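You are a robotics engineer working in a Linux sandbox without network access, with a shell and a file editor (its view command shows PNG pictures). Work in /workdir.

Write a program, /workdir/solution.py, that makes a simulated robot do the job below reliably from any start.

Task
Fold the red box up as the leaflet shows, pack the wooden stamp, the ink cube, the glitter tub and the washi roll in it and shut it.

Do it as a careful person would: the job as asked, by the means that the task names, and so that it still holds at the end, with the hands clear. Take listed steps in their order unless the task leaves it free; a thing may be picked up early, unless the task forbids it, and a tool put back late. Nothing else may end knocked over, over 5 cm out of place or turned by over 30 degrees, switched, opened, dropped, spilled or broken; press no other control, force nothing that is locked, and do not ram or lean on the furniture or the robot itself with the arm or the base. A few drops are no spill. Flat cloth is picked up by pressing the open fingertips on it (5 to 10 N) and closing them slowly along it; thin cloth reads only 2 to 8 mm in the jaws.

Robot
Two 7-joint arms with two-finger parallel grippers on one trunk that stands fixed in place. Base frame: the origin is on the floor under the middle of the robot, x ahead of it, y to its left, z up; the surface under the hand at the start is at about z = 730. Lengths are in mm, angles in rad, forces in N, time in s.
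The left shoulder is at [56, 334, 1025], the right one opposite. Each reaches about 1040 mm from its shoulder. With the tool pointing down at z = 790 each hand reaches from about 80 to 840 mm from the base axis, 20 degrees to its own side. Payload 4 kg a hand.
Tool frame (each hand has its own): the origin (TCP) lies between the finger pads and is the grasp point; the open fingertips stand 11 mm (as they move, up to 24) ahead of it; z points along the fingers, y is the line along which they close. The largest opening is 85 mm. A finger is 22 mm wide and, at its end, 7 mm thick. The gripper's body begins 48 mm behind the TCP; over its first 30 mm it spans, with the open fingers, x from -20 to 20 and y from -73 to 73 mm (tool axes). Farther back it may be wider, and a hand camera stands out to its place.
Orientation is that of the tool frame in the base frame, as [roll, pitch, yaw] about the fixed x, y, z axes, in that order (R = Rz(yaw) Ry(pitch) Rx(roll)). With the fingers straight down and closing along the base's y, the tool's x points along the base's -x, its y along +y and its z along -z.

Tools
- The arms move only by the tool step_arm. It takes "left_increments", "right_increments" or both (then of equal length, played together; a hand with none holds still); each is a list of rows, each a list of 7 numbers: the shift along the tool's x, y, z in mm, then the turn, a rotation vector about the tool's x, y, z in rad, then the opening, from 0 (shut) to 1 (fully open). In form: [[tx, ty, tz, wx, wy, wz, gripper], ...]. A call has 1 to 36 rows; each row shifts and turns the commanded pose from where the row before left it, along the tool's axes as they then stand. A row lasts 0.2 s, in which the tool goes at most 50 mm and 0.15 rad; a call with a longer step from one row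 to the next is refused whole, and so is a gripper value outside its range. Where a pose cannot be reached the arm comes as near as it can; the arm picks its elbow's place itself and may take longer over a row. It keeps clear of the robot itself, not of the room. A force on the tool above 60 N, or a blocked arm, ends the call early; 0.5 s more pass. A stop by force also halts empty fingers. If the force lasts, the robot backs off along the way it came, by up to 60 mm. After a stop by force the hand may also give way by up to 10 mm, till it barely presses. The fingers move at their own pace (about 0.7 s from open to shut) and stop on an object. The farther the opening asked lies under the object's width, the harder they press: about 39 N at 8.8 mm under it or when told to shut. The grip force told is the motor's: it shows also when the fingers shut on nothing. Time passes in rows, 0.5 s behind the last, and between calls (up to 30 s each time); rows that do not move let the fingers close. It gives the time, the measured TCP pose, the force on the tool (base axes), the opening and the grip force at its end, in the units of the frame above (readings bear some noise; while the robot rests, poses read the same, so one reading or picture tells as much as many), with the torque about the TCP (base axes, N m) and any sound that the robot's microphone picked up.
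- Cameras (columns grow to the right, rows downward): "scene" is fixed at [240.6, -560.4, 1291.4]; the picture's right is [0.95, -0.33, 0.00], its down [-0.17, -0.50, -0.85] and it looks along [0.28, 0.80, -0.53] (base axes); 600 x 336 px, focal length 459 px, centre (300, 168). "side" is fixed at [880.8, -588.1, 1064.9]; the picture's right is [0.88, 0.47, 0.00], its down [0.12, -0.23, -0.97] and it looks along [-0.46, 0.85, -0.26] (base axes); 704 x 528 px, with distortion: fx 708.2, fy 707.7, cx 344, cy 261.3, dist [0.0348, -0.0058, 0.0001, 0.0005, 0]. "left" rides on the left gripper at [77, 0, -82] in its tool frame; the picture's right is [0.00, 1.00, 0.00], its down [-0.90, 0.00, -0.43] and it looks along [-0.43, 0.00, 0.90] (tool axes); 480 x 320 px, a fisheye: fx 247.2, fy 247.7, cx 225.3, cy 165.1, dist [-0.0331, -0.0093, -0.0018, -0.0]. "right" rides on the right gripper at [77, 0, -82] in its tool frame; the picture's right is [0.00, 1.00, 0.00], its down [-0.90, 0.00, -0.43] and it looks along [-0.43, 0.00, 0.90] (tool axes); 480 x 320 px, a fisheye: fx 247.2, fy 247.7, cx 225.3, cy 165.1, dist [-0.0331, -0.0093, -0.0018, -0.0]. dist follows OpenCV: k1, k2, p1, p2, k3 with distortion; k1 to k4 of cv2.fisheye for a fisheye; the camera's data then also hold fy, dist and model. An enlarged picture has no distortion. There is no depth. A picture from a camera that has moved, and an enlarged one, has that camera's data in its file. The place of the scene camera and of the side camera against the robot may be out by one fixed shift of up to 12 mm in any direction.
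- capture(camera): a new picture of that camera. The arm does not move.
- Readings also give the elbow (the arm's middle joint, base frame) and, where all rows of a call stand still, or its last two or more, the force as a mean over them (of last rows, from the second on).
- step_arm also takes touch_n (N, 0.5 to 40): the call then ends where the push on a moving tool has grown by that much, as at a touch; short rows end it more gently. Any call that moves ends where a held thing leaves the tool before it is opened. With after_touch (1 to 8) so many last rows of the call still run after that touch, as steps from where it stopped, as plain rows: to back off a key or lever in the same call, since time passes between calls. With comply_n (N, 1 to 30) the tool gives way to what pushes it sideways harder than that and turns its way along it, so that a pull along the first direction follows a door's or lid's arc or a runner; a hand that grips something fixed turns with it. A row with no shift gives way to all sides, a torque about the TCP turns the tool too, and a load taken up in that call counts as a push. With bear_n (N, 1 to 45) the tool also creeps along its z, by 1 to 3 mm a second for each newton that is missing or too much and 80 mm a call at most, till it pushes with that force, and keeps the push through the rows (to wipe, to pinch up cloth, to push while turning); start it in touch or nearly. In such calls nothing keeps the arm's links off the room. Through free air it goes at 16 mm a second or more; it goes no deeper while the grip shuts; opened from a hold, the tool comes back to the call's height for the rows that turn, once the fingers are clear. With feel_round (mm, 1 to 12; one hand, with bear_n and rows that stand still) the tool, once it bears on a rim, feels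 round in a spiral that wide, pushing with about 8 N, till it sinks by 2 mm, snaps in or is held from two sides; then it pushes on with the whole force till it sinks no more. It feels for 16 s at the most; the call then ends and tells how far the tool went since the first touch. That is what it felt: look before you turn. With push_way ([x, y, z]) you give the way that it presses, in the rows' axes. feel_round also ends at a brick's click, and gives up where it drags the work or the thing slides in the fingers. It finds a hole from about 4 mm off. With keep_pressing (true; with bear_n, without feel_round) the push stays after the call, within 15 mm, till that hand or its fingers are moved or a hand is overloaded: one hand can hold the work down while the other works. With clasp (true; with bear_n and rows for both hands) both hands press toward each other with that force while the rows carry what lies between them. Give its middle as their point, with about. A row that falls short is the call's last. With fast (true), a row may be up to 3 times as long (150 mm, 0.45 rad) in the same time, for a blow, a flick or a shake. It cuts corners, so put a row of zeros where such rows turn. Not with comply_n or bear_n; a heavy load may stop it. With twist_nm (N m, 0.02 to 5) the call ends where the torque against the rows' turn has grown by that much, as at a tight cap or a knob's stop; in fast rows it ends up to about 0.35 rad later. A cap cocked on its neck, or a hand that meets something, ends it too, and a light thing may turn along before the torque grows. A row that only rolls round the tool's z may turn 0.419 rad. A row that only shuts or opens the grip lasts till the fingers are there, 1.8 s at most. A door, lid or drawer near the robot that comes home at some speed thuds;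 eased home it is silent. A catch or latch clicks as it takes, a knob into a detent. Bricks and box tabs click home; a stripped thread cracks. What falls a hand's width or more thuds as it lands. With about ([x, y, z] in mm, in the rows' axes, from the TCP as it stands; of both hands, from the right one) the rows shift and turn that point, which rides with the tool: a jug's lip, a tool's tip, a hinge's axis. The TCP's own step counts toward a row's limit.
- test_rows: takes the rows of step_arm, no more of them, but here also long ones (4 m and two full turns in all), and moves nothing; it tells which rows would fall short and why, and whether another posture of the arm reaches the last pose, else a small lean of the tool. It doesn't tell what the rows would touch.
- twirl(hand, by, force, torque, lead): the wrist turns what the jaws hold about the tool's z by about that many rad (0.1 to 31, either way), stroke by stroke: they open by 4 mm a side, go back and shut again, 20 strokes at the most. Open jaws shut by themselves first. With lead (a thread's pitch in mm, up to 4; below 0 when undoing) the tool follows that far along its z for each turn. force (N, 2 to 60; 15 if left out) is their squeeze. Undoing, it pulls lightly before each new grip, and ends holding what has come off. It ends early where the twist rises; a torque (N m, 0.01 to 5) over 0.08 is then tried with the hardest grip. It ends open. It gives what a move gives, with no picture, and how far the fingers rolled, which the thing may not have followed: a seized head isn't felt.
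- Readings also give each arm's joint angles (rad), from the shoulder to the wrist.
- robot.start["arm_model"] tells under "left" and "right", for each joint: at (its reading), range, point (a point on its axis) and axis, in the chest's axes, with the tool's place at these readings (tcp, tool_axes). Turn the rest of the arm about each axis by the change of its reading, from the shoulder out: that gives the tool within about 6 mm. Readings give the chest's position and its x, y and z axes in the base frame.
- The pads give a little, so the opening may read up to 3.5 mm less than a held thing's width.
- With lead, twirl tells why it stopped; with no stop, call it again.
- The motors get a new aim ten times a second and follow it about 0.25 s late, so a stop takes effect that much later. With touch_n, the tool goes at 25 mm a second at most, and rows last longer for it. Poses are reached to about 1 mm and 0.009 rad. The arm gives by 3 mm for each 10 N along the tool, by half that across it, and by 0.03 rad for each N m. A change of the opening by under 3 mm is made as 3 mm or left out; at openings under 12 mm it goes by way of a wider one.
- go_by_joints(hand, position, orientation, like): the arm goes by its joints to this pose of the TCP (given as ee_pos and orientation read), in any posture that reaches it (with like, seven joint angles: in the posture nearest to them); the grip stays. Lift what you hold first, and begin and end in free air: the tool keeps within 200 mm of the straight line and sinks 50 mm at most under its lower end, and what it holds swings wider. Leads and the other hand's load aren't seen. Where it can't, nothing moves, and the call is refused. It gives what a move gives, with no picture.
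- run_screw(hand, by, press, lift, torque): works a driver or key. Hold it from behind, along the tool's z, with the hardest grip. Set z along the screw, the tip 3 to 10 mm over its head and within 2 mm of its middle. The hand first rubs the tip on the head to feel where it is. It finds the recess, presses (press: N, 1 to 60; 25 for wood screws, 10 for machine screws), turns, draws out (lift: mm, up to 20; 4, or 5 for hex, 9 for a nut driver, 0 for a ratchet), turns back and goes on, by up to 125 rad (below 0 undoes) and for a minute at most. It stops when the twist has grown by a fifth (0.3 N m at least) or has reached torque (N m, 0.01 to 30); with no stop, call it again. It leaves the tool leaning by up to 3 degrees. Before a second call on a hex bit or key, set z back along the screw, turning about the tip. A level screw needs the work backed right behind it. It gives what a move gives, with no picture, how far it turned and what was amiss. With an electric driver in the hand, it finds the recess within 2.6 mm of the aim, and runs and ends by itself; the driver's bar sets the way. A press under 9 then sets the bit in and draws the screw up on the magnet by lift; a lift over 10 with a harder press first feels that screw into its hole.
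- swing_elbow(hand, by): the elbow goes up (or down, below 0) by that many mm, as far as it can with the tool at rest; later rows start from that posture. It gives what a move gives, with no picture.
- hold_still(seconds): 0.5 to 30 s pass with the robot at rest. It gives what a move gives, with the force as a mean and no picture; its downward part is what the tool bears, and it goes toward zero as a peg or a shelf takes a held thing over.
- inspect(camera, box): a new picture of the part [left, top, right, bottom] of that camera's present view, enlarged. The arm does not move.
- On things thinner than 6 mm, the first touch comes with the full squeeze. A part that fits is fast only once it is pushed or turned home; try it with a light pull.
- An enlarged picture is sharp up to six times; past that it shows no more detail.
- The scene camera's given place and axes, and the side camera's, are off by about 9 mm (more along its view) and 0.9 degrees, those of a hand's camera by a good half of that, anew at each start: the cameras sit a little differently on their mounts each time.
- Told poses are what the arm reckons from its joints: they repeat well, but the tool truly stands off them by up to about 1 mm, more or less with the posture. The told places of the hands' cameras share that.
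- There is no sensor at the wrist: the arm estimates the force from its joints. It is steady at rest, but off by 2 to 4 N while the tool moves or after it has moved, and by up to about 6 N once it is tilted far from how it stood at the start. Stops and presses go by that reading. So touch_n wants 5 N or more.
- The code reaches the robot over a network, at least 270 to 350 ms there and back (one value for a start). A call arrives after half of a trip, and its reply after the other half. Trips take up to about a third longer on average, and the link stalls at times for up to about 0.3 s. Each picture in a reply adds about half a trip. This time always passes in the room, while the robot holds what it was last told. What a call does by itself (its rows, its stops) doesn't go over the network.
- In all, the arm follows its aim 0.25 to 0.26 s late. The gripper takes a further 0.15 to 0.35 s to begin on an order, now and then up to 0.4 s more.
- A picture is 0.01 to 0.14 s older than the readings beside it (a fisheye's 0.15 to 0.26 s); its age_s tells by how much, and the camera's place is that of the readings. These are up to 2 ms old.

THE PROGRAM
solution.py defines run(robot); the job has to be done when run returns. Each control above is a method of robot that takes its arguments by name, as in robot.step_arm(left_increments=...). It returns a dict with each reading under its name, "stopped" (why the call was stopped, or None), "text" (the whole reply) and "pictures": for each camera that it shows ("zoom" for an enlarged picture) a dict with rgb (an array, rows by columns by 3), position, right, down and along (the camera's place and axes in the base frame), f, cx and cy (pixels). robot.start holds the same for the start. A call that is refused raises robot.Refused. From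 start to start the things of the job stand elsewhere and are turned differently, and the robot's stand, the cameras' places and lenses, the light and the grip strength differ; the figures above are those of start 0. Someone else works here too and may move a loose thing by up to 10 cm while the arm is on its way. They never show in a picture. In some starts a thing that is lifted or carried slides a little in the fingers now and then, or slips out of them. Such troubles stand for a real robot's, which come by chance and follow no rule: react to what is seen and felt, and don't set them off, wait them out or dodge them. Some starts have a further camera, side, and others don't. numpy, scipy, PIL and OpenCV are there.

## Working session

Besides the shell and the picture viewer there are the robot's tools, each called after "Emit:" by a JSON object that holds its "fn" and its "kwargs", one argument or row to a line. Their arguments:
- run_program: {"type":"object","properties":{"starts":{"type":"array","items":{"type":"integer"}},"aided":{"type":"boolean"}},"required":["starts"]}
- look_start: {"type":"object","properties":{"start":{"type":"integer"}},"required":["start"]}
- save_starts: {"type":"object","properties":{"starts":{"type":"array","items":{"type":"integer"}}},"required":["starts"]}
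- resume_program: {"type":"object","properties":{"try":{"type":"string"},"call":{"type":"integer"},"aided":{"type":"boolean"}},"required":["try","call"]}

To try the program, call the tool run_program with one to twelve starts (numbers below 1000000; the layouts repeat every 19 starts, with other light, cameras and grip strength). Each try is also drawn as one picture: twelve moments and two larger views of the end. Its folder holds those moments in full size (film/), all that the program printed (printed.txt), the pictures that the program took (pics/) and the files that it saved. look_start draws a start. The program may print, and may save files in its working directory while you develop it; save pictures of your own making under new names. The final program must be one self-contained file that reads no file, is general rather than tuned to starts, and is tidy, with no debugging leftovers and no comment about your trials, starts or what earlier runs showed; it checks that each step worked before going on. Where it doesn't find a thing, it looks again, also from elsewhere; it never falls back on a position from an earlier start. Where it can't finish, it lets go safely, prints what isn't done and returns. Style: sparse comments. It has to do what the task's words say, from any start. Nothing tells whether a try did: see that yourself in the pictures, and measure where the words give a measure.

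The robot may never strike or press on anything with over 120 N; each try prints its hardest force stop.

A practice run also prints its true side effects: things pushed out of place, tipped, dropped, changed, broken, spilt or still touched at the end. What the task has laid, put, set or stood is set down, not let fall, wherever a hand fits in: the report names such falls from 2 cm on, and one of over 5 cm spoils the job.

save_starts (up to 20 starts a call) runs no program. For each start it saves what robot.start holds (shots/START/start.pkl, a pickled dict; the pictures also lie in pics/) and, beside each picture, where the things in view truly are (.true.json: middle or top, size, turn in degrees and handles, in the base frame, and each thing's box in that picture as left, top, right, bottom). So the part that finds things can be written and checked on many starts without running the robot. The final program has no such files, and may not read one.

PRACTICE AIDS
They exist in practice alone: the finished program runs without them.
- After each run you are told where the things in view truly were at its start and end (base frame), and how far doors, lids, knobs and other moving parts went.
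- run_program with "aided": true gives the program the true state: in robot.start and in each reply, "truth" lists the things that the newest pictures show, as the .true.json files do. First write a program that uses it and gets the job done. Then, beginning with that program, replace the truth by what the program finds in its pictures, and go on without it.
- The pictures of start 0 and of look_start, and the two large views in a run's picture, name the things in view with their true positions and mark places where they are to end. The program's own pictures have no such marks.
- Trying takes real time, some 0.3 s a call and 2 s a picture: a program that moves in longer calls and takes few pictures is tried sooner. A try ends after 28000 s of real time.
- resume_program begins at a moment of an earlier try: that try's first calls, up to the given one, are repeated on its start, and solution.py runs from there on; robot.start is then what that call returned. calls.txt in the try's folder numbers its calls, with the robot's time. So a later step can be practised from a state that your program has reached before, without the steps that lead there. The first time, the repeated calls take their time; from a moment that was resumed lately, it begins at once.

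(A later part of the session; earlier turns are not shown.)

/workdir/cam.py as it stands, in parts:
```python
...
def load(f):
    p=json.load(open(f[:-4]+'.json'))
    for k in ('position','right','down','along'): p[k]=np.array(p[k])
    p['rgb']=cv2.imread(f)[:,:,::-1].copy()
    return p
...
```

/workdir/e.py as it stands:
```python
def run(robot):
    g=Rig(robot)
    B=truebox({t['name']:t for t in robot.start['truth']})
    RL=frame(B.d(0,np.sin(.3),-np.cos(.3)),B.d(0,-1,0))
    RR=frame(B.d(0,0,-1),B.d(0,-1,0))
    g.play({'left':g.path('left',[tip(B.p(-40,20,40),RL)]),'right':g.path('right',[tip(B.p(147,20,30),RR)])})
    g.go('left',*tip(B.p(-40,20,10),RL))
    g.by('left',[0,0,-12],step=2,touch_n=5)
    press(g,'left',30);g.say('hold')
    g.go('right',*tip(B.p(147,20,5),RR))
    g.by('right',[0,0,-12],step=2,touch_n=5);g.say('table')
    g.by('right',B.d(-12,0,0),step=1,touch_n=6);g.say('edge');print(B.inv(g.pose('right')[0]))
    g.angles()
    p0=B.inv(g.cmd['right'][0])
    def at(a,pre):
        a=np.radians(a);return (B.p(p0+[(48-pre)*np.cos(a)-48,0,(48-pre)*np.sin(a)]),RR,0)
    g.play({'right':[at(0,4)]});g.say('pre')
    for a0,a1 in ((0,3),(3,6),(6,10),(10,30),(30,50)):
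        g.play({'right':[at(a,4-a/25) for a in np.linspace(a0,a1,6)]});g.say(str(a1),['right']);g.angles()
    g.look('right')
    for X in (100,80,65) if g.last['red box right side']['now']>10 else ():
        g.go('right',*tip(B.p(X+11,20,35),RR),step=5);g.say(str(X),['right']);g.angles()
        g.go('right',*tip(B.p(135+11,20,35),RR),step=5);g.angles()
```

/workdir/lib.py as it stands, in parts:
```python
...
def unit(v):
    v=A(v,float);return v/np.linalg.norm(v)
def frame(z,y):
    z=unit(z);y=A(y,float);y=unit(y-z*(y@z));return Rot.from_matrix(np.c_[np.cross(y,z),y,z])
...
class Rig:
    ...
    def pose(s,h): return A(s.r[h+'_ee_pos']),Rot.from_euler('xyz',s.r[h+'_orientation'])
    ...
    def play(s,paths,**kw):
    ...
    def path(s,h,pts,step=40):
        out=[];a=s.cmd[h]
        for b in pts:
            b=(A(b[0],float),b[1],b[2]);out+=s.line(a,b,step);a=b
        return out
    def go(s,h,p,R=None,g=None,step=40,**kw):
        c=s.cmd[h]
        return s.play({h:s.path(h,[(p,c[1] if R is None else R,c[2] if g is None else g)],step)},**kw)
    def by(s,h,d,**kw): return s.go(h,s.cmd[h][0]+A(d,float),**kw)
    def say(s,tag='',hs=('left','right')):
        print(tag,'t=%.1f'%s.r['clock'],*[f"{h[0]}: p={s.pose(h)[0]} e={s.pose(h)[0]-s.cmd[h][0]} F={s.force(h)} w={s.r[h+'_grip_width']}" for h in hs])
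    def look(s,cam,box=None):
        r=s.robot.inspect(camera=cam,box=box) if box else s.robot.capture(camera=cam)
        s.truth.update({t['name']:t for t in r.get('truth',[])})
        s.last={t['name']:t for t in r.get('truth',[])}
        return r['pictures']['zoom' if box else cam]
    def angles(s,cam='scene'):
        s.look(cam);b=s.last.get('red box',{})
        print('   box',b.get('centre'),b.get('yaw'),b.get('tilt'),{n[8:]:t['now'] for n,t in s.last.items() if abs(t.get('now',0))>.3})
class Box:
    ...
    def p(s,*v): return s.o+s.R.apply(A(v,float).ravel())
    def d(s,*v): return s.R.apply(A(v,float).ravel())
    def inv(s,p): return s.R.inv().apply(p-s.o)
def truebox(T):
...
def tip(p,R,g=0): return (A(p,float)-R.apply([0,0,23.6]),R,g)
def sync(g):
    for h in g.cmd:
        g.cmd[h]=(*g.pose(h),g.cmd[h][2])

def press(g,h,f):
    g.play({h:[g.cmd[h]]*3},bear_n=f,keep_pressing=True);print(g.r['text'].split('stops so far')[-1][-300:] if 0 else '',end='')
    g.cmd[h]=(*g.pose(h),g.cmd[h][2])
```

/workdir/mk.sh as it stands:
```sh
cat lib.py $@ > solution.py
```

Emit:
{"fn": "run_program", "kwargs": {
  "starts": [2],
  "aided": true
}}

```text
start 2: the program ran to its end; ended at 30 s after 20 calls; force stops 0; side effects: kitbox is still touched; picture: runs/009_start2/film.png
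truly, at the start (base frame, mm): red box middle [473.0, 32.0, 732.0], turned 177.0 degrees; wooden stamp middle [677.0, -115.0, 740.0], turned 57.0 degrees; red box inside top [473.0, 30.0, 733.0], turned 177.0 degrees; ink cube middle [658.0, 8.0, 739.0], turned -166.0 degrees; glitter tub middle [653.0, 254.0, 741.0], turned 74.0 degrees; washi roll middle [725.0, 47.0, 740.0], turned 58.0 degrees; red box left lid wing middle [558.0, -162.0, 731.0], turned to 0.0 degrees (shut 90.0, open 0.0); red box lid middle [463.0, -154.0, 731.0], turned to 0.1 degrees (shut 90.0, open 0.0); red box lid flap middle [459.0, -240.0, 731.0], turned to -0.0 degrees (shut 90.0, open 0.0); red box back wall middle [468.0, -64.0, 732.0], turned to -0.1 degrees (shut 90.0, open 0.0); red box left back ear middle [573.0, -69.0, 732.0], turned to -0.0 degrees (shut 90.0, open 0.0); red box right lid wing middle [368.0, -153.0, 731.0], turned to 0.0 degrees (shut 90.0, open 0.0); red box inner wall middle [480.0, 182.0, 732.0], turned to 0.0 degrees (shut 90.0, open 0.0); red box wall top middle [479.0, 155.0, 732.0], turned to 0.0 degrees (shut 90.0, open 0.0); red box front wall middle [477.0, 127.0, 732.0], turned to -0.0 degrees (shut 90.0, open 0.0); red box right back ear middle [363.0, -58.0, 732.0], turned to -0.0 degrees (shut 90.0, open 0.0)
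truly, at the end (base frame, mm): red box middle [478.0, 26.0, 731.0], turned 177.0 degrees; wooden stamp middle [677.0, -115.0, 740.0], turned 57.0 degrees; red box inside top [478.0, 25.0, 733.0], turned 177.0 degrees; ink cube middle [658.0, 8.0, 739.0], turned -166.0 degrees; glitter tub middle [653.0, 254.0, 741.0], turned 74.0 degrees; washi roll middle [725.0, 47.0, 740.0], turned 58.0 degrees; red box right side middle [373.0, 32.0, 732.0], turned to 0.0 degrees (shut 90.0, open 0.0); red box left side middle [584.0, 21.0, 732.0], turned to 0.0 degrees (shut 90.0, open 0.0); red box back wall middle [473.0, -69.0, 731.0], turned to 0.0 degrees (shut 90.0, open 0.0); red box right back ear middle [368.0, -63.0, 732.0], turned to 0.0 degrees (shut 90.0, open 0.0); red box left back ear middle [579.0, -74.0, 732.0], turned to 0.0 degrees (shut 90.0, open 0.0); red box front wall middle [483.0, 122.0, 732.0], turned to 0.0 degrees (shut 90.0, open 0.0); red box right front ear middle [378.0, 129.0, 732.0], turned to 0.0 degrees (shut 90.0, open 0.0); red box left front ear middle [589.0, 118.0, 732.0], turned to 0.0 degrees (shut 90.0, open 0.0); red box wall top middle [485.0, 149.0, 732.0], turned to 0.0 degrees (shut 90.0, open 0.0); red box inner wall middle [486.0, 176.0, 732.0], turned to -0.0 degrees (shut 90.0, open 0.0)
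truly, parts that move: red box left lid wing turns from 90 (shut) to 0 (open) degrees: 0 at the start, 0 to 0 on the way, 0 at the end; red box lid turns from 90 (shut) to 0 (open) degrees: 0.1 at the start, 0.1 to 0.1 on the way, 0.1 at the end; red box lid flap turns from 90 (shut) to 0 (open) degrees: -0 at the start, -0 to -0 on the way, -0 at the end; red box back wall turns from 90 (shut) to 0 (open) degrees: -0.1 at the start, -0.1 to -0 on the way, 0 at the end; red box left back ear turns from 90 (shut) to 0 (open) degrees: -0 at the start, -0 to -0 on the way, 0 at the end; red box right lid wing turns from 90 (shut) to 0 (open) degrees: 0 at the start, 0 to 0 on the way, 0 at the end; red box inner wall turns from 90 (shut) to 0 (open) degrees: 0 at the start, 0 to 0 on the way, -0 at the end; red box wall top turns from 90 (shut) to 0 (open) degrees: 0 at the start, 0 to 0 on the way, 0 at the end
hold t=7.4 l: p=[513.2  15.1 756.8] e=[0. 0. 0.] F=[-5.1  8.2 26.5] w=0.0 r: p=[324.2  19.1 783.5] e=[-0.6 -0.2 -0.1] F=[ 1.4  1.2 -0.4] w=0.0
table t=11.0 l: p=[513.3  14.5 757. ] e=[ 0.1 -0.6  0.2] F=[-5.5  8.8 28.4] w=0.0 r: p=[324.7  19.4 753.9] e=[0. 0. 0.] F=[0.8 1.5 1.9] w=0.0
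edge t=14.2 l: p=[513.6  14.2 757. ] e=[ 0.4 -0.9  0.2] F=[-5.   8.2 27.8] w=0.0 r: p=[334.2  18.6 753.9] e=[-2.5 -0.2  0. ] F=[-3.8  0.8  2.4] w=0.0
[137.6  20.2  23.9]
   box [475.0, 29.0, 731.0] 177.0 0 {}
pre t=15.8 l: p=[515.5  13.1 756.8] e=[ 2.3 -2.   0. ] F=[-3.   7.3 28.4] w=0.0 r: p=[336.3  18.  753.9] e=[-4.4 -0.6  0. ] F=[-8.1  0.9  3.1] w=0.0
3 t=17.8 r: p=[336.9  17.7 754.9] e=[-3.7 -0.9 -1.3] F=[-6.7  1.5 -0.8] w=0.0
   box [477.0, 27.0, 731.0] 177.0 0 {'right side': 0.8}
6 t=20.3 r: p=[337.2  17.4 756.8] e=[-3.5 -1.2 -1.7] F=[-5.2  1.7 -0.5] w=0.0
   box [478.0, 27.0, 731.0] 177.0 0 {'right side': 3.5}
10 t=22.9 r: p=[337.8  16.8 760.3] e=[-3.2 -1.8 -1.3] F=[-4.2  2.2 -2.1] w=0.0
   box [478.0, 27.0, 731.0] 177.0 0 {'right side': 7.5}
30 t=26.2 r: p=[345.1  18.3 776. ] e=[-0.4 -0.1 -0.5] F=[ 1.2  0.9 -1.1] w=0.0
   box [478.0, 27.0, 731.0] 177.0 0 {}
50 t=28.7 r: p=[355.2  17.4 789.1] e=[ 0.1 -0.5 -0. ] F=[ 1.3  0.9 -1.6] w=0.0
   box [478.0, 26.0, 731.0] 177.0 0 {}
```

```bash
cd /workdir; python3 - <<'E'
s=open('e.py').read()
s=s.replace("RL=frame(B.d(0,np.sin(.3),-np.cos(.3)),B.d(0,-1,0))","RL=frame(B.d(0,np.sin(.3),-np.cos(.3)),B.d(0,-1,0))")
s=s.replace("press(g,'left',30)","press(g,'left',35)").replace("at(a,4-a/25)","at(a,4)").replace("(0,3),(3,6),(6,10),(10,30),(30,50)","(0,10),(10,20),(20,30),(30,40),(40,50)")
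s=s.replace("    for X in (100,80,65)","    g.by('right',B.d(10,0,10));g.angles();g.go('right',*tip(B.p(150,20,50),RR));g.go('right',*tip(B.p(150,20,20),RR))\n    for X in (95,80,70,60)").replace(",20,35)",",20,22)").replace("['now']>10","['now']>5")
open('e.py','w').write(s)
s=open('lib.py').read()
s=s.replace("bear_n=f,keep_pressing=True)","bear_n=f,keep_pressing=True,push_way=[float(x) for x in g.cmd[h][1].inv().apply([0,0,-1])])")
open('lib.py','w').write(s)
E
sh mk.sh e.py
```

```text
(no output)
```

Emit:
{"fn": "run_program", "kwargs": {
  "starts": [2],
  "aided": true
}}

```text
start 2: the program ran to its end; ended at 34 s after 24 calls; force stops 0; side effects: kitbox is still touched; picture: runs/010_start2/film.png
truly, at the start (base frame, mm): red box middle [473.0, 32.0, 732.0], turned 177.0 degrees; wooden stamp middle [677.0, -115.0, 740.0], turned 57.0 degrees; red box inside top [473.0, 30.0, 733.0], turned 177.0 degrees; ink cube middle [658.0, 8.0, 739.0], turned -166.0 degrees; glitter tub middle [653.0, 254.0, 741.0], turned 74.0 degrees; washi roll middle [725.0, 47.0, 740.0], turned 58.0 degrees; red box left lid wing middle [558.0, -162.0, 731.0], turned to 0.0 degrees (shut 90.0, open 0.0); red box lid middle [463.0, -154.0, 731.0], turned to 0.1 degrees (shut 90.0, open 0.0); red box lid flap middle [459.0, -240.0, 731.0], turned to -0.0 degrees (shut 90.0, open 0.0); red box back wall middle [468.0, -64.0, 732.0], turned to -0.1 degrees (shut 90.0, open 0.0); red box left back ear middle [573.0, -69.0, 732.0], turned to -0.0 degrees (shut 90.0, open 0.0); red box right lid wing middle [368.0, -153.0, 731.0], turned to 0.0 degrees (shut 90.0, open 0.0); red box inner wall middle [480.0, 182.0, 732.0], turned to 0.0 degrees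 (shut 90.0, open 0.0); red box wall top middle [479.0, 155.0, 732.0], turned to 0.0 degrees (shut 90.0, open 0.0); red box front wall middle [477.0, 127.0, 732.0], turned to -0.0 degrees (shut 90.0, open 0.0); red box right back ear middle [363.0, -58.0, 732.0], turned to -0.0 degrees (shut 90.0, open 0.0)
truly, at the end (base frame, mm): red box middle [478.0, 29.0, 731.0], turned 177.0 degrees; wooden stamp middle [677.0, -115.0, 740.0], turned 57.0 degrees; red box inside top [478.0, 27.0, 733.0], turned 177.0 degrees; ink cube middle [658.0, 8.0, 739.0], turned -166.0 degrees; glitter tub middle [653.0, 254.0, 741.0], turned 74.0 degrees; washi roll middle [725.0, 47.0, 740.0], turned 58.0 degrees; red box right side middle [372.0, 34.0, 732.0], turned to 0.1 degrees (shut 90.0, open 0.0); red box left side middle [583.0, 24.0, 732.0], turned to 0.0 degrees (shut 90.0, open 0.0); red box back wall middle [473.0, -67.0, 731.0], turned to 0.0 degrees (shut 90.0, open 0.0); red box right back ear middle [368.0, -61.0, 732.0], turned to 0.0 degrees (shut 90.0, open 0.0); red box left back ear middle [579.0, -71.0, 732.0], turned to 0.0 degrees (shut 90.0, open 0.0); red box front wall middle [483.0, 125.0, 732.0], turned to 0.0 degrees (shut 90.0, open 0.0); red box left front ear middle [588.0, 121.0, 732.0], turned to 0.0 degrees (shut 90.0, open 0.0); red box right front ear middle [377.0, 131.0, 732.0], turned to 0.0 degrees (shut 90.0, open 0.0); red box wall top middle [484.0, 152.0, 732.0], turned to 0.0 degrees (shut 90.0, open 0.0); red box inner wall middle [485.0, 179.0, 732.0], turned to -0.0 degrees (shut 90.0, open 0.0)
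truly, parts that move: red box left lid wing turns from 90 (shut) to 0 (open) degrees: 0 at the start, 0 to 0 on the way, 0 at the end; red box lid turns from 90 (shut) to 0 (open) degrees: 0.1 at the start, 0.1 to 0.1 on the way, 0.1 at the end; red box lid flap turns from 90 (shut) to 0 (open) degrees: -0 at the start, -0 to -0 on the way, -0 at the end; red box back wall turns from 90 (shut) to 0 (open) degrees: -0.1 at the start, -0.1 to -0 on the way, 0 at the end; red box left back ear turns from 90 (shut) to 0 (open) degrees: -0 at the start, -0 to -0 on the way, 0 at the end; red box right lid wing turns from 90 (shut) to 0 (open) degrees: 0 at the start, 0 to 0 on the way, 0 at the end; red box inner wall turns from 90 (shut) to 0 (open) degrees: 0 at the start, 0 to 0 on the way, -0 at the end; red box wall top turns from 90 (shut) to 0 (open) degrees: 0 at the start, 0 to 0 on the way, 0 at the end
hold t=7.4 l: p=[511.6  17.2 756.7] e=[0. 0. 0.] F=[-8.2  6.5 30.8] w=0.0 r: p=[324.1  19.1 783.6] e=[-0.7 -0.2  0. ] F=[ 1.5  1.2 -0.4] w=0.0
table t=10.9 l: p=[512.   16.9 756.7] e=[ 0.4 -0.3  0. ] F=[-8.7  7.  34.4] w=0.0 r: p=[324.8  19.1 753.8] e=[0. 0. 0.] F=[0.7 1.4 1.1] w=0.0
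edge t=14.2 l: p=[513.6  16.3 756.7] e=[ 2.  -0.9  0. ] F=[-6.4  5.6 33.1] w=0.0 r: p=[333.8  18.6 753.9] e=[-3.   0.1  0.1] F=[-4.8  1.9  0.8] w=0.0
[138.   20.3  23.9]
   box [475.0, 30.0, 731.0] 177.0 0 {}
pre t=15.8 l: p=[515.1  15.6 756.4] e=[ 3.5 -1.6 -0.3] F=[-4.2  4.7 31. ] w=0.0 r: p=[335.7  17.7 754. ] e=[-5.1 -0.6  0.2] F=[-8.7  2.   2.6] w=0.0
10 t=17.8 r: p=[336.4  17.5 759.3] e=[-5.  -0.8 -2.1] F=[-7.3  1.3 -3.3] w=0.0
   box [477.0, 30.0, 731.0] 177.0 0 {'right side': 6.2}
20 t=20.3 r: p=[338.   17.4 766.2] e=[-5.4 -0.8 -2.6] F=[-7.2 -0.1 -3.5] w=0.0
   box [477.0, 29.0, 731.0] 177.0 0 {'right side': 14.3}
30 t=23.0 r: p=[347.   18.6 776. ] e=[0.3 0.6 0.2] F=[ 1.4  2.7 -0.3] w=0.0
   box [478.0, 29.0, 731.0] 177.0 0 {}
40 t=26.2 r: p=[350.5  17.6 781.5] e=[-0.6 -0.2 -0.6] F=[ 1.   1.2 -1. ] w=0.0
   box [478.0, 29.0, 731.0] 177.0 0 {}
50 t=28.7 r: p=[356.1  16.9 787.3] e=[-0.4 -0.6 -0.2] F=[ 0.9  1.  -1.1] w=0.0
   box [478.0, 29.0, 731.0] 177.0 0 {}
   box [478.0, 29.0, 731.0] 177.0 0 {}
```

```bash
cd /workdir; cat > e.py <<'E'
def run(robot):
    g=Rig(robot)
    B=truebox({t['name']:t for t in robot.start['truth']})
    RL=frame(B.d(0,np.sin(.3),-np.cos(.3)),B.d(0,-1,0))
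    RR=frame(B.d(0,0,-1),B.d(0,-1,0))
    g.play({'left':g.path('left',[tip(B.p(-40,20,40),RL)]),'right':g.path('right',[tip(B.p(147,20,30),RR)])})
    g.go('left',*tip(B.p(-40,20,10),RL))
    g.by('left',[0,0,-12],step=2,touch_n=5)
    press(g,'left',35);g.say('hold')
    g.go('right',*tip(B.p(147,20,5),RR))
    g.by('right',[0,0,-12],step=2,touch_n=5);g.say('table')
    g.by('right',B.d(-12,0,0),step=1,touch_n=6);g.say('edge');print(B.inv(g.pose('right')[0]))
    g.by('right',B.d(-11,0,0),step=3);g.say('pre')
    p0=B.inv(g.pose('right')[0]);pre=p0[0]-B.inv(g.cmd['right'][0])[0];print(pre)
    def at(a,pre):
        a=np.radians(a);return (B.p(p0+[(48-pre)*np.cos(a)-48-2*np.sin(a),0,(48-pre*.7)*np.sin(a)+min(2,a*10)]),RR,0)
    for a0,a1 in ((0,20),(20,35),(35,50)):
        g.play({'right':[at(a,pre) for a in np.linspace(a0,a1,4)]});g.say(str(a1));g.angles()
    g.by('right',B.d(14,0,14));g.angles();g.go('right',*tip(B.p(150,20,50),RR));g.go('right',*tip(B.p(150,20,15),RR))
    for X in (100,85,78,72,66) if g.last['red box right side']['now']>5 else ():
        g.go('right',*tip(B.p(X+11,20,15 if X>90 else 25),RR),step=5);g.say(str(X),['right']);g.angles()
        g.go('right',*tip(B.p(125+11,20,20),RR),step=5);g.angles()
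E
sh mk.sh e.py
```

```text
(no output)
```

Emit:
{"fn": "run_program", "kwargs": {
  "starts": [2],
  "aided": true
}}

```text
start 2: the program ran to its end; ended at 60 s after 38 calls; force stops 0; side effects: kitbox is still touched; picture: runs/011_start2/film.png
truly, at the start (base frame, mm): red box middle [473.0, 32.0, 732.0], turned 177.0 degrees; wooden stamp middle [677.0, -115.0, 740.0], turned 57.0 degrees; red box inside top [473.0, 30.0, 733.0], turned 177.0 degrees; ink cube middle [658.0, 8.0, 739.0], turned -166.0 degrees; glitter tub middle [653.0, 254.0, 741.0], turned 74.0 degrees; washi roll middle [725.0, 47.0, 740.0], turned 58.0 degrees; red box left lid wing middle [558.0, -162.0, 731.0], turned to 0.0 degrees (shut 90.0, open 0.0); red box lid middle [463.0, -154.0, 731.0], turned to 0.1 degrees (shut 90.0, open 0.0); red box lid flap middle [459.0, -240.0, 731.0], turned to -0.0 degrees (shut 90.0, open 0.0); red box back wall middle [468.0, -64.0, 732.0], turned to -0.1 degrees (shut 90.0, open 0.0); red box left back ear middle [573.0, -69.0, 732.0], turned to -0.0 degrees (shut 90.0, open 0.0); red box right lid wing middle [368.0, -153.0, 731.0], turned to 0.0 degrees (shut 90.0, open 0.0); red box inner wall middle [480.0, 182.0, 732.0], turned to 0.0 degrees (shut 90.0, open 0.0); red box wall top middle [479.0, 155.0, 732.0], turned to 0.0 degrees (shut 90.0, open 0.0); red box front wall middle [477.0, 127.0, 732.0], turned to -0.0 degrees (shut 90.0, open 0.0); red box right back ear middle [363.0, -58.0, 732.0], turned to -0.0 degrees (shut 90.0, open 0.0)
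truly, at the end (base frame, mm): red box middle [485.0, 28.0, 731.0], turned 177.0 degrees; wooden stamp middle [677.0, -115.0, 740.0], turned 57.0 degrees; red box inside top [485.0, 26.0, 733.0], turned 177.0 degrees; ink cube middle [658.0, 8.0, 739.0], turned -166.0 degrees; glitter tub middle [653.0, 254.0, 741.0], turned 74.0 degrees; washi roll middle [725.0, 47.0, 740.0], turned 58.0 degrees; red box right side middle [381.0, 33.0, 740.0], turned to 20.8 degrees (shut 90.0, open 0.0); red box left side middle [590.0, 22.0, 732.0], turned to 0.0 degrees (shut 90.0, open 0.0); red box back wall middle [480.0, -68.0, 731.0], turned to 0.0 degrees (shut 90.0, open 0.0); red box right back ear middle [376.0, -62.0, 740.0], turned to 0.0 degrees (shut 90.0, open 0.0); red box left back ear middle [585.0, -73.0, 732.0], turned to 0.1 degrees (shut 90.0, open 0.0); red box front wall middle [490.0, 123.0, 732.0], turned to 0.0 degrees (shut 90.0, open 0.0); red box right front ear middle [386.0, 131.0, 740.0], turned to 0.0 degrees (shut 90.0, open 0.0); red box left front ear middle [595.0, 120.0, 732.0], turned to 0.0 degrees (shut 90.0, open 0.0); red box wall top middle [491.0, 151.0, 732.0], turned to -0.0 degrees (shut 90.0, open 0.0); red box inner wall middle [493.0, 178.0, 732.0], turned to -0.0 degrees (shut 90.0, open 0.0)
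truly, parts that move: red box left lid wing turns from 90 (shut) to 0 (open) degrees: 0 at the start, 0 to 0 on the way, 0 at the end; red box lid turns from 90 (shut) to 0 (open) degrees: 0.1 at the start, 0.1 to 0.1 on the way, 0.1 at the end; red box lid flap turns from 90 (shut) to 0 (open) degrees: -0 at the start, -0 to -0 on the way, -0 at the end; red box back wall turns from 90 (shut) to 0 (open) degrees: -0.1 at the start, -0.1 to -0 on the way, 0 at the end; red box left back ear turns from 90 (shut) to 0 (open) degrees: -0 at the start, -0 to 0.1 on the way, 0.1 at the end; red box right lid wing turns from 90 (shut) to 0 (open) degrees: 0 at the start, 0 to 0 on the way, 0 at the end; red box inner wall turns from 90 (shut) to 0 (open) degrees: 0 at the start, 0 to 0 on the way, -0 at the end; red box wall top turns from 90 (shut) to 0 (open) degrees: 0 at the start, 0 to 0 on the way, -0 at the end
hold t=7.4 l: p=[511.6  17.2 756.7] e=[0. 0. 0.] F=[-8.2  6.5 30.8] w=0.0 r: p=[324.1  19.1 783.6] e=[-0.7 -0.2  0. ] F=[ 1.5  1.2 -0.4] w=0.0
table t=10.9 l: p=[512.   16.9 756.7] e=[ 0.4 -0.3  0. ] F=[-8.7  7.  34.4] w=0.0 r: p=[324.8  19.1 753.8] e=[0. 0. 0.] F=[0.7 1.4 1.1] w=0.0
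edge t=14.2 l: p=[513.6  16.3 756.7] e=[ 2.  -0.9  0. ] F=[-6.4  5.6 33.1] w=0.0 r: p=[333.8  18.6 753.9] e=[-3.   0.1  0.1] F=[-4.8  1.9  0.8] w=0.0
[138.   20.3  23.9]
pre t=15.8 l: p=[517.8  15.1 756.4] e=[ 6.2 -2.1 -0.3] F=[-2.8  4.  32.7] w=0.0 r: p=[338.9  17.3 754.1] e=[-8.9 -0.6  0.3] F=[-12.9   0.6   4. ] w=0.0
8.827555790945311
20 t=17.5 l: p=[519.1  14.9 756.8] e=[ 7.5 -2.3  0.1] F=[-0.7  4.4 33.6] w=0.0 r: p=[342.5  16.3 767.9] e=[-8.3 -0.4 -2.5] F=[-12.6   1.3  -1.8] w=0.0
   box [481.0, 29.0, 731.0] 177.0 0 {'right side': 16.9}
35 t=19.6 l: p=[519.4  14.8 756.8] e=[ 7.8 -2.4  0.1] F=[-0.1  4.2 33.4] w=0.0 r: p=[347.5  16.  779.3] e=[-8.4 -0.4 -0.8] F=[-12.    0.3   1.6] w=0.0
   box [481.0, 29.0, 731.0] 177.0 0 {'right side': 31.9}
50 t=21.8 l: p=[519.8  14.8 756.8] e=[ 8.2 -2.4  0.1] F=[ 0.3  3.8 32.9] w=0.0 r: p=[356.   15.7 789.7] e=[-7.2 -0.4  1.6] F=[-11.1  -0.4   7.5] w=0.0
   box [482.0, 28.0, 731.0] 177.0 0 {'right side': 48.1}
   box [482.0, 28.0, 731.0] 177.0 0 {'right side': 20.6}
100 t=28.3 r: p=[348.1  18.7 769.7] e=[-12.7   1.2   1.1] F=[-19.6   0.7   6.3] w=0.0
   box [485.0, 28.0, 731.0] 177.0 0 {'right side': 21.3}
   box [485.0, 28.0, 731.0] 177.0 0 {'right side': 22.0}
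85 t=34.0 r: p=[375.3  16.8 778.7] e=[-0.4  0.   0.1] F=[ 0.2  0.8 -0.9] w=0.0
   box [485.0, 28.0, 731.0] 177.0 0 {'right side': 22.0}
   box [485.0, 28.0, 731.0] 177.0 0 {'right side': 22.0}
78 t=40.6 r: p=[382.9  16.  778.6] e=[ 0.2 -0.4  0. ] F=[ 0.2  1.4 -0.5] w=0.0
   box [485.0, 28.0, 731.0] 177.0 0 {'right side': 22.0}
   box [485.0, 28.0, 731.0] 177.0 0 {'right side': 21.5}
72 t=47.5 r: p=[388.4  15.9 779. ] e=[-0.3 -0.2  0.4] F=[ 0.3  1.  -1.1] w=0.0
   box [485.0, 28.0, 731.0] 177.0 0 {'right side': 21.5}
   box [485.0, 28.0, 731.0] 177.0 0 {'right side': 21.2}
66 t=55.4 r: p=[394.   15.5 777.8] e=[-0.7 -0.3 -0.8] F=[0.7 1.7 0.1] w=0.0
   box [485.0, 28.0, 731.0] 177.0 0 {'right side': 21.0}
   box [485.0, 28.0, 731.0] 177.0 0 {'right side': 20.8}
```

```bash
cd /workdir; cat > arm.py <<'E'
import numpy as np
from scipy.spatial.transform import Rotation as Rot
A=np.array
class Arm:
    def __init__(s,start,h):
        m=start['arm_model'][h];C=A(start['chest axes']).T;o=A(start['chest position'])
        s.at=A(m['at']);s.lim=A(m['range']);s.pt=A(m['point'])@C.T+o;s.ax=A(m['axis'])@C.T
        s.ax/=np.linalg.norm(s.ax,axis=1)[:,None]
        s.tcp=C@m['tcp']+o;s.R=Rot.from_matrix(C@A(m['tool_axes']).T).as_matrix()
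    def fk(s,q):
        R=np.eye(3);t=np.zeros(3);P=[];X=[]
        Q=Rot.from_rotvec(s.ax*(q-s.at)[:,None]).as_matrix()
        for i in range(7):
            P.append(R@s.pt[i]+t);X.append(R@s.ax[i])
            t=t+R@(s.pt[i]-Q[i]@s.pt[i]);R=R@Q[i]
        p=R@s.tcp+t;P=A(P);X=A(X)
        return p,R@s.R,P,np.r_[np.cross(X,p-P).T,X.T]
    def step(s,q,p,R,W=None,n=6):
        W=np.ones(7) if W is None else W
        for _ in range(n):
            p0,R0,P,J=s.fk(q);e=np.r_[(p-p0)/300,Rot.from_matrix(R@R0.T).as_rotvec()];J[:3]/=300
            q=q+W*(J.T@np.linalg.solve(J*W@J.T+1e-6*np.eye(6),e))
        return q
    def follow(s,q,p,R,W=None):
        p0,R0,_,_=s.fk(q);rv=Rot.from_matrix(R0.T@R).as_rotvec()
        for t in np.linspace(0,1,21)[1:]:
            q=s.step(q,p0+(p-p0)*t,R0@Rot.from_rotvec(rv*t).as_matrix(),W,3)
        return q
E
python3 - <<'E'
from arm import *
import pickle
np.set_printoptions(precision=2,suppress=True,linewidth=200)
def t(s,h,q,q0=None):
    d=pickle.load(open(f'shots/{s}/start.pkl','rb'));a=Arm(d,h)
    p,R,P,J=a.fk(A(q));q1=a.follow(a.at if q0 is None else A(q0),p,R)
    print(h,p,'true',A(q),P[3],'\n      pinv',q1,a.fk(q1)[2][3])
t(0,'right',[-0.079,0.211,-0.188,1.588,0.04,1.347,3.026])
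t(0,'left',[-0.222,0.6,-0.895,2.124,1.703,0.71,1.232])
t(2,'left',[-0.792, 0.339, -1.189, 1.726, 0.202, 1.066, 3.025])
t(2,'right',[-0.044, 0.546, -0.826, 1.639, 0.431, 1.152, 2.25])
t(2,'left',[-0.054, 0.869, -0.553, 1.864, 0.201, 0.401, 2.705])
t(2,'right',[0.473, 0.74, -0.597, 1.943, 0.656, 0.663, 1.609])
E
```

```text
right [ 449.7  -300.81 1057.25] true [-0.08  0.21 -0.19  1.59  0.04  1.35  3.03] [ 146.1  -342.35 1436.39] 
      pinv [-0.06  0.21 -0.16  1.59  0.03  1.35  3.03] [ 145.86 -340.4  1436.49]
left [559.11 190.06 899.96] true [-0.22  0.6  -0.9   2.12  1.7   0.71  1.23] [ 285.95  388.95 1374.81] 
      pinv [-0.18  0.57 -0.83  2.13  1.7   0.66  1.22] [ 278.45  377.78 1381.2 ]
left [ 465.11  227.53 1041.99] true [-0.79  0.34 -1.19  1.73  0.2   1.07  3.02] [ 147.69  432.06 1423.33] 
      pinv [-0.44  0.19 -0.65  1.73 -0.06  1.05  3.27] [ 127.3   368.69 1438.15]
right [ 449.64 -120.    950.89] true [-0.04  0.55 -0.83  1.64  0.43  1.15  2.25] [ 273.95 -346.97 1386.59] 
      pinv [-0.04  0.55 -0.83  1.64  0.43  1.15  2.25] [ 274.01 -347.05 1386.54]
left [476.17  89.79 756.2 ] true [-0.05  0.87 -0.55  1.86  0.2   0.4   2.71] [ 378.31  353.43 1298.76] 
      pinv [-0.04  0.86 -0.54  1.86  0.17  0.4   2.73] [ 377.26  350.41 1300.21]
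right [322.27 -11.23 782.95] true [ 0.47  0.74 -0.6   1.94  0.66  0.66  1.61] [ 313.17 -207.87 1337.7 ] 
      pinv [ 0.48  0.74 -0.59  1.94  0.65  0.66  1.61] [ 312.43 -207.35 1338.09]
```

```bash
cd /workdir; cat arm.py | sed 1,3d >> lib.py; cat >> lib.py <<'E'
def reach(w): return 23.8-57.15+np.sqrt(57.15**2-(w/2-6.3)**2)
def aim(z,x): 
    z=unit(z);return frame(z,np.cross(z,x))
def tipw(p,R,w=0): return (A(p,float)-R.apply([0,0,reach(w)]),R,w/85)
def tippos(g,h,cmd=False):
    p,R=g.cmd[h][:2] if cmd else g.pose(h)
    return p+R.apply([0,0,reach(g.r[h+'_grip_width'])])
def joints(g,h): return A(g.r[h+'_joint angles'])
def by_joints(g,h,pose,like):
    g.r=g.robot.go_by_joints(hand=h,position=[float(x) for x in pose[0]],orientation=[float(x) for x in pose[1].as_euler('xyz')],like=[float(x) for x in like])
    if g.r['stopped']: print('  !',g.r['stopped'])
    g.cmd[h]=(pose[0],pose[1],g.cmd[h][2])
def gettrue(g):
    T={}
    for c in ('scene','left','right'):
        g.look(c);T.update(g.last)
        if 'red box' in T and sum('red box '+n in T for n in ('lid flap','lid','back wall','inner wall'))>=2: break
    T={n:t for n,t in T.items() if n=='red box' or t['centre'][2]<733 if 'centre' in t} if 0 else {n:t for n,t in T.items() if 'centre' in t and (n=='red box' or t['centre'][2]<733.5)}
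    if len([n for n in T if n[8:] in ('lid flap','inner wall','lid','wall top','front wall','back wall')])==0:
        b=T['red box'];return Box(*b['centre'][:2],b['yaw'])
    return truebox(T)
rad=np.radians
E
cat > f1.py <<'E'
def fold_side(g,B,s,to=113):
    w,h=('right','left') if s>0 else ('left','right')
    RW=aim([0,0,-1],B.d(s,0,0));RH=aim(B.d(s*np.sin(.17),0,-np.cos(.17)),B.d(-s,0,0))
    g.play({w:g.path(w,[tipw(B.p(s*146,0,70),RW),tipw(B.p(s*146,0,8),RW)]),h:g.path(h,[tipw(B.p(-s*42,0,75),RH,85),tipw(B.p(-s*42,0,12),RH,85)])})
    g.by(w,[0,0,-12],step=2,touch_n=5);z=B.inv(tippos(g,w))[2]
    g.by(h,[0,0,-12],step=2,touch_n=5);h0=g.pose(h)[0]
    press(g,h,35);g.say('hold')
    g.go(w,*tipw(B.p(s*(140.5-9),0,z),RW),step=4);g.say('pre')
    c=B.inv(tippos(g,w))-[s*11,0,0];pre=s*(B.inv(tippos(g,w))-B.inv(tippos(g,w,1)))[0];print(c,pre,B.R.inv().apply(g.pose(h)[0]-h0))
    h1=g.pose(h)[0]
    def at(a):
        r=48-np.interp(a,[0,30,70,120],[pre,pre,4.5,3.5]);t=np.interp(a,[0,10,120],[0,2,2]);a=rad(a)
        return tipw(B.p(c[0]+s*(11+r*np.cos(a)-t*np.sin(a)-48),0,z+r*np.sin(a)+t*np.cos(a)+1.3*(1-np.cos(a))),RW)
    for a0,a1 in ((0,60),(60,90),(90,to)):
        g.play({w:[at(a) for a in np.linspace(a0,a1,int((a1-a0)/6)+1)]});g.say(str(a1));print(B.inv(tippos(g,w)),B.R.inv().apply(g.pose(h)[0]-h1));g.angles()
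    g.play({w:g.path(w,[(at(85)[0]+[0,0,8],RW,0),(at(85)[0]+[0,0,30],RW,0)],6)});g.angles()
    g.by(h,[0,0,10],step=4);g.by(h,[0,0,60]);g.say('up');sync(g)
E
cat > e.py <<'E'
def run(robot):
    g=Rig(robot)
    B=truebox({t['name']:t for t in robot.start['truth']})
    by_joints(g,'left',(B.p(-42,-60,180),aim([0,0,-1],B.d(-1,0,0))),[0.3,0.6,0,1.9,0,.6,0]);print(g.r['left_joint angles'],g.r['left_elbow']);g.say()
    g.go('right',B.p(146,30,150))
    fold_side(g,B,1)
    B=gettrue(g);print(B.o,B.R.as_euler('xyz',True))
    fold_side(g,B,-1)
    B=gettrue(g);print(B.o,B.R.as_euler('xyz',True))
    g.angles();print(g.r['left_joint angles'],g.r['left_elbow'],g.r['right_joint angles'])
E
sh mk.sh f1.py e.py
```

```text
(no output)
```

Emit:
{"fn": "run_program", "kwargs": {
  "starts": [2],
  "aided": true
}}

```text
start 2: the program ran to its end; ended at 62 s after 35 calls; force stops 0; side effects: none; picture: runs/012_start2/film.png
truly, at the start (base frame, mm): red box middle [473.0, 32.0, 732.0], turned 177.0 degrees; wooden stamp middle [677.0, -115.0, 740.0], turned 57.0 degrees; red box inside top [473.0, 30.0, 733.0], turned 177.0 degrees; ink cube middle [658.0, 8.0, 739.0], turned -166.0 degrees; glitter tub middle [653.0, 254.0, 741.0], turned 74.0 degrees; washi roll middle [725.0, 47.0, 740.0], turned 58.0 degrees; red box left lid wing middle [558.0, -162.0, 731.0], turned to 0.0 degrees (shut 90.0, open 0.0); red box lid middle [463.0, -154.0, 731.0], turned to 0.1 degrees (shut 90.0, open 0.0); red box lid flap middle [459.0, -240.0, 731.0], turned to -0.0 degrees (shut 90.0, open 0.0); red box back wall middle [468.0, -64.0, 732.0], turned to -0.1 degrees (shut 90.0, open 0.0); red box left back ear middle [573.0, -69.0, 732.0], turned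 to -0.0 degrees (shut 90.0, open 0.0); red box right lid wing middle [368.0, -153.0, 731.0], turned to 0.0 degrees (shut 90.0, open 0.0); red box inner wall middle [480.0, 182.0, 732.0], turned to 0.0 degrees (shut 90.0, open 0.0); red box wall top middle [479.0, 155.0, 732.0], turned to 0.0 degrees (shut 90.0, open 0.0); red box front wall middle [477.0, 127.0, 732.0], turned to -0.0 degrees (shut 90.0, open 0.0); red box right back ear middle [363.0, -58.0, 732.0], turned to -0.0 degrees (shut 90.0, open 0.0)
truly, at the end (base frame, mm): red box middle [477.0, 31.0, 732.0], turned 178.0 degrees; wooden stamp middle [677.0, -115.0, 740.0], turned 57.0 degrees; red box inside top [477.0, 29.0, 733.0], turned 178.0 degrees; ink cube middle [658.0, 8.0, 739.0], turned -166.0 degrees; glitter tub middle [653.0, 254.0, 741.0], turned 74.0 degrees; washi roll middle [725.0, 47.0, 740.0], turned 58.0 degrees; red box left side middle [579.0, 26.0, 743.0], turned to 28.4 degrees (shut 90.0, open 0.0); red box right side middle [371.0, 35.0, 732.0], turned to 0.2 degrees (shut 90.0, open 0.0); red box front wall middle [481.0, 126.0, 732.0], turned to 0.0 degrees (shut 90.0, open 0.0); red box back wall middle [473.0, -65.0, 732.0], turned to -0.0 degrees (shut 90.0, open 0.0); red box left back ear middle [575.0, -69.0, 743.0], turned to 0.0 degrees (shut 90.0, open 0.0); red box right back ear middle [367.0, -60.0, 732.0], turned to 0.0 degrees (shut 90.0, open 0.0); red box left front ear middle [583.0, 124.0, 743.0], turned to 0.0 degrees (shut 90.0, open 0.0); red box right front ear middle [375.0, 133.0, 732.0], turned to 0.0 degrees (shut 90.0, open 0.0); red box wall top middle [482.0, 154.0, 732.0], turned to -0.0 degrees (shut 90.0, open 0.0); red box inner wall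 middle [483.0, 181.0, 732.0], turned to -0.0 degrees (shut 90.0, open 0.0)
truly, parts that move: red box left lid wing turns from 90 (shut) to 0 (open) degrees: 0 at the start, 0 to 0 on the way, 0 at the end; red box lid turns from 90 (shut) to 0 (open) degrees: 0.1 at the start, 0.1 to 0.1 on the way, 0.1 at the end; red box lid flap turns from 90 (shut) to 0 (open) degrees: -0 at the start, -0 to -0 on the way, -0 at the end; red box back wall turns from 90 (shut) to 0 (open) degrees: -0.1 at the start, -0.1 to -0 on the way, -0 at the end; red box left back ear turns from 90 (shut) to 0 (open) degrees: -0 at the start, -0 to -0 on the way, 0 at the end; red box right lid wing turns from 90 (shut) to 0 (open) degrees: 0 at the start, 0 to 0 on the way, 0 at the end; red box inner wall turns from 90 (shut) to 0 (open) degrees: 0 at the start, 0 to 0 on the way, -0 at the end; red box wall top turns from 90 (shut) to 0 (open) degrees: 0 at the start, 0 to 0 on the way, -0 at the end
[-5.   0.1  0.4] F=[-7.1  0.8  2. ] w=0.0
[125.6   0.2   0.8] 5.141164136157016 [-3.2  2.5 -1.4]
60 t=25.1 l: p=[520.4  27.2 745. ] e=[ 3.7 -2.  -0.3] F=[-4.7  2.1 34.4] w=86.0 r: p=[363.8  37.4 793.8] e=[-0.4  0.   0.7] F=[ 0.8  1.7 -1.2] w=0.0
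[108.9  -0.   40.3] [-0.7  0.2 -0.3]
   box [477.0, 30.0, 731.0] 177.0 0 {}
90 t=28.4 l: p=[520.5  27.1 745. ] e=[ 3.8 -2.1 -0.3] F=[-4.5  2.  34.2] w=86.0 r: p=[386.  36. 799.] e=[-0.1 -0.3 -0.1] F=[0.7 1.  0.5] w=0.0
[86.6  0.3 45.5] [-0.8  0.3 -0.3]
   box [477.0, 30.0, 731.0] 177.0 0 {}
113 t=31.2 l: p=[520.6  27.1 745. ] e=[ 3.9 -2.1 -0.3] F=[-4.3  1.6 34.3] w=86.0 r: p=[398.5  35.6 798.2] e=[-4.7  0.2  2.4] F=[ 1.3  0.3 -0.4] w=0.0
[74.1  0.  44.7] [-0.9  0.3 -0.3]
   box [477.0, 30.0, 731.0] 177.0 0 {}
   box [477.0, 29.0, 731.0] 177.0 0 {}
up t=37.1 l: p=[517.3  29.8 794.7] e=[  0.6   0.6 -20.6] F=[ 1.6  0.2 -0.9] w=85.1 r: p=[377.6  36.2 819.8] e=[-4.7 -0.3 -9.1] F=[-0.1  0.1 -0.2] w=0.0
[476.   30.1 730. ] [  0.    0.  177.5]
hold t=45.3 l: p=[620.9  23.9 755.3] e=[-0.3 -0.1  0.3] F=[ 0.1 -0.8  0.6] w=0.0 r: p=[432.3  33.6 744.6] e=[0. 0. 0.] F=[-5.5 -5.  31.2] w=85.6
pre t=46.9 l: p=[615.7  24.1 759.5] e=[ 8.3 -0.3  4.5] F=[12.7 -1.7 -1.4] w=0.0 r: p=[432.4  33.8 744.5] e=[ 0.1  0.2 -0.1] F=[-6.4 -5.5 35.2] w=85.6
[-129.3    0.     6.1] 8.846302127915777 [-0.2 -0.8 -0.9]
60 t=50.0 l: p=[592.   25.1 797.7] e=[ 4.2 -0.1  4.3] F=[ 7.9 -0.8  2.7] w=0.0 r: p=[432.4  34.  744.5] e=[ 0.1  0.4 -0.1] F=[-6.4 -5.3 35.3] w=85.6
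[-116.4   -0.    44.3] [ 0.  -0.2  0. ]
   box [476.0, 30.0, 731.0] 177.0 0 {'left side': 58.6}
90 t=53.2 l: p=[567.2  26.2 799.8] e=[ 0.9  0.  -0.4] F=[ 1.6 -0.2  0.6] w=0.0 r: p=[432.6  34.2 744.5] e=[ 0.3  0.6 -0.1] F=[-6.2 -5.1 35. ] w=85.6
[-91.3  -0.1  46.3] [-0.2 -0.4  0. ]
   box [476.0, 31.0, 731.0] 178.0 0 {'left side': 28.4}
113 t=55.3 l: p=[548.7  26.8 797. ] e=[-0.4 -0.1  0.1] F=[ 2.1  0.5 -0.2] w=0.0 r: p=[432.7  34.3 744.5] e=[ 0.4  0.7 -0.1] F=[-6.  -4.9 35.4] w=85.6
[-72.8   0.1  43.5] [-0.3 -0.5  0. ]
   box [476.0, 31.0, 731.0] 178.0 0 {'left side': 28.4}
   box [477.0, 31.0, 731.0] 178.0 0 {'left side': 28.4}
up t=61.3 l: p=[570.5  25.8 829.4] e=[ 0.4 -0.2 -0.6] F=[1.4 0.1 0.6] w=0.0 r: p=[432.   32.8 796.4] e=[ -0.3  -0.8 -18.2] F=[ 1.5  1.5 -1.8] w=85.1
[477.   30.8 730. ] [  0.    0.  177.7]
   box [477.0, 31.0, 732.0] 178.0 0 {'left side': 28.4}
[0.557, 0.869, 0.042, 1.225, -0.035, 1.047, -0.468] [336.0, 164.2, 1296.1] [0.824, 0.728, -0.038, 1.7, 0.274, 0.625, 2.033]
```

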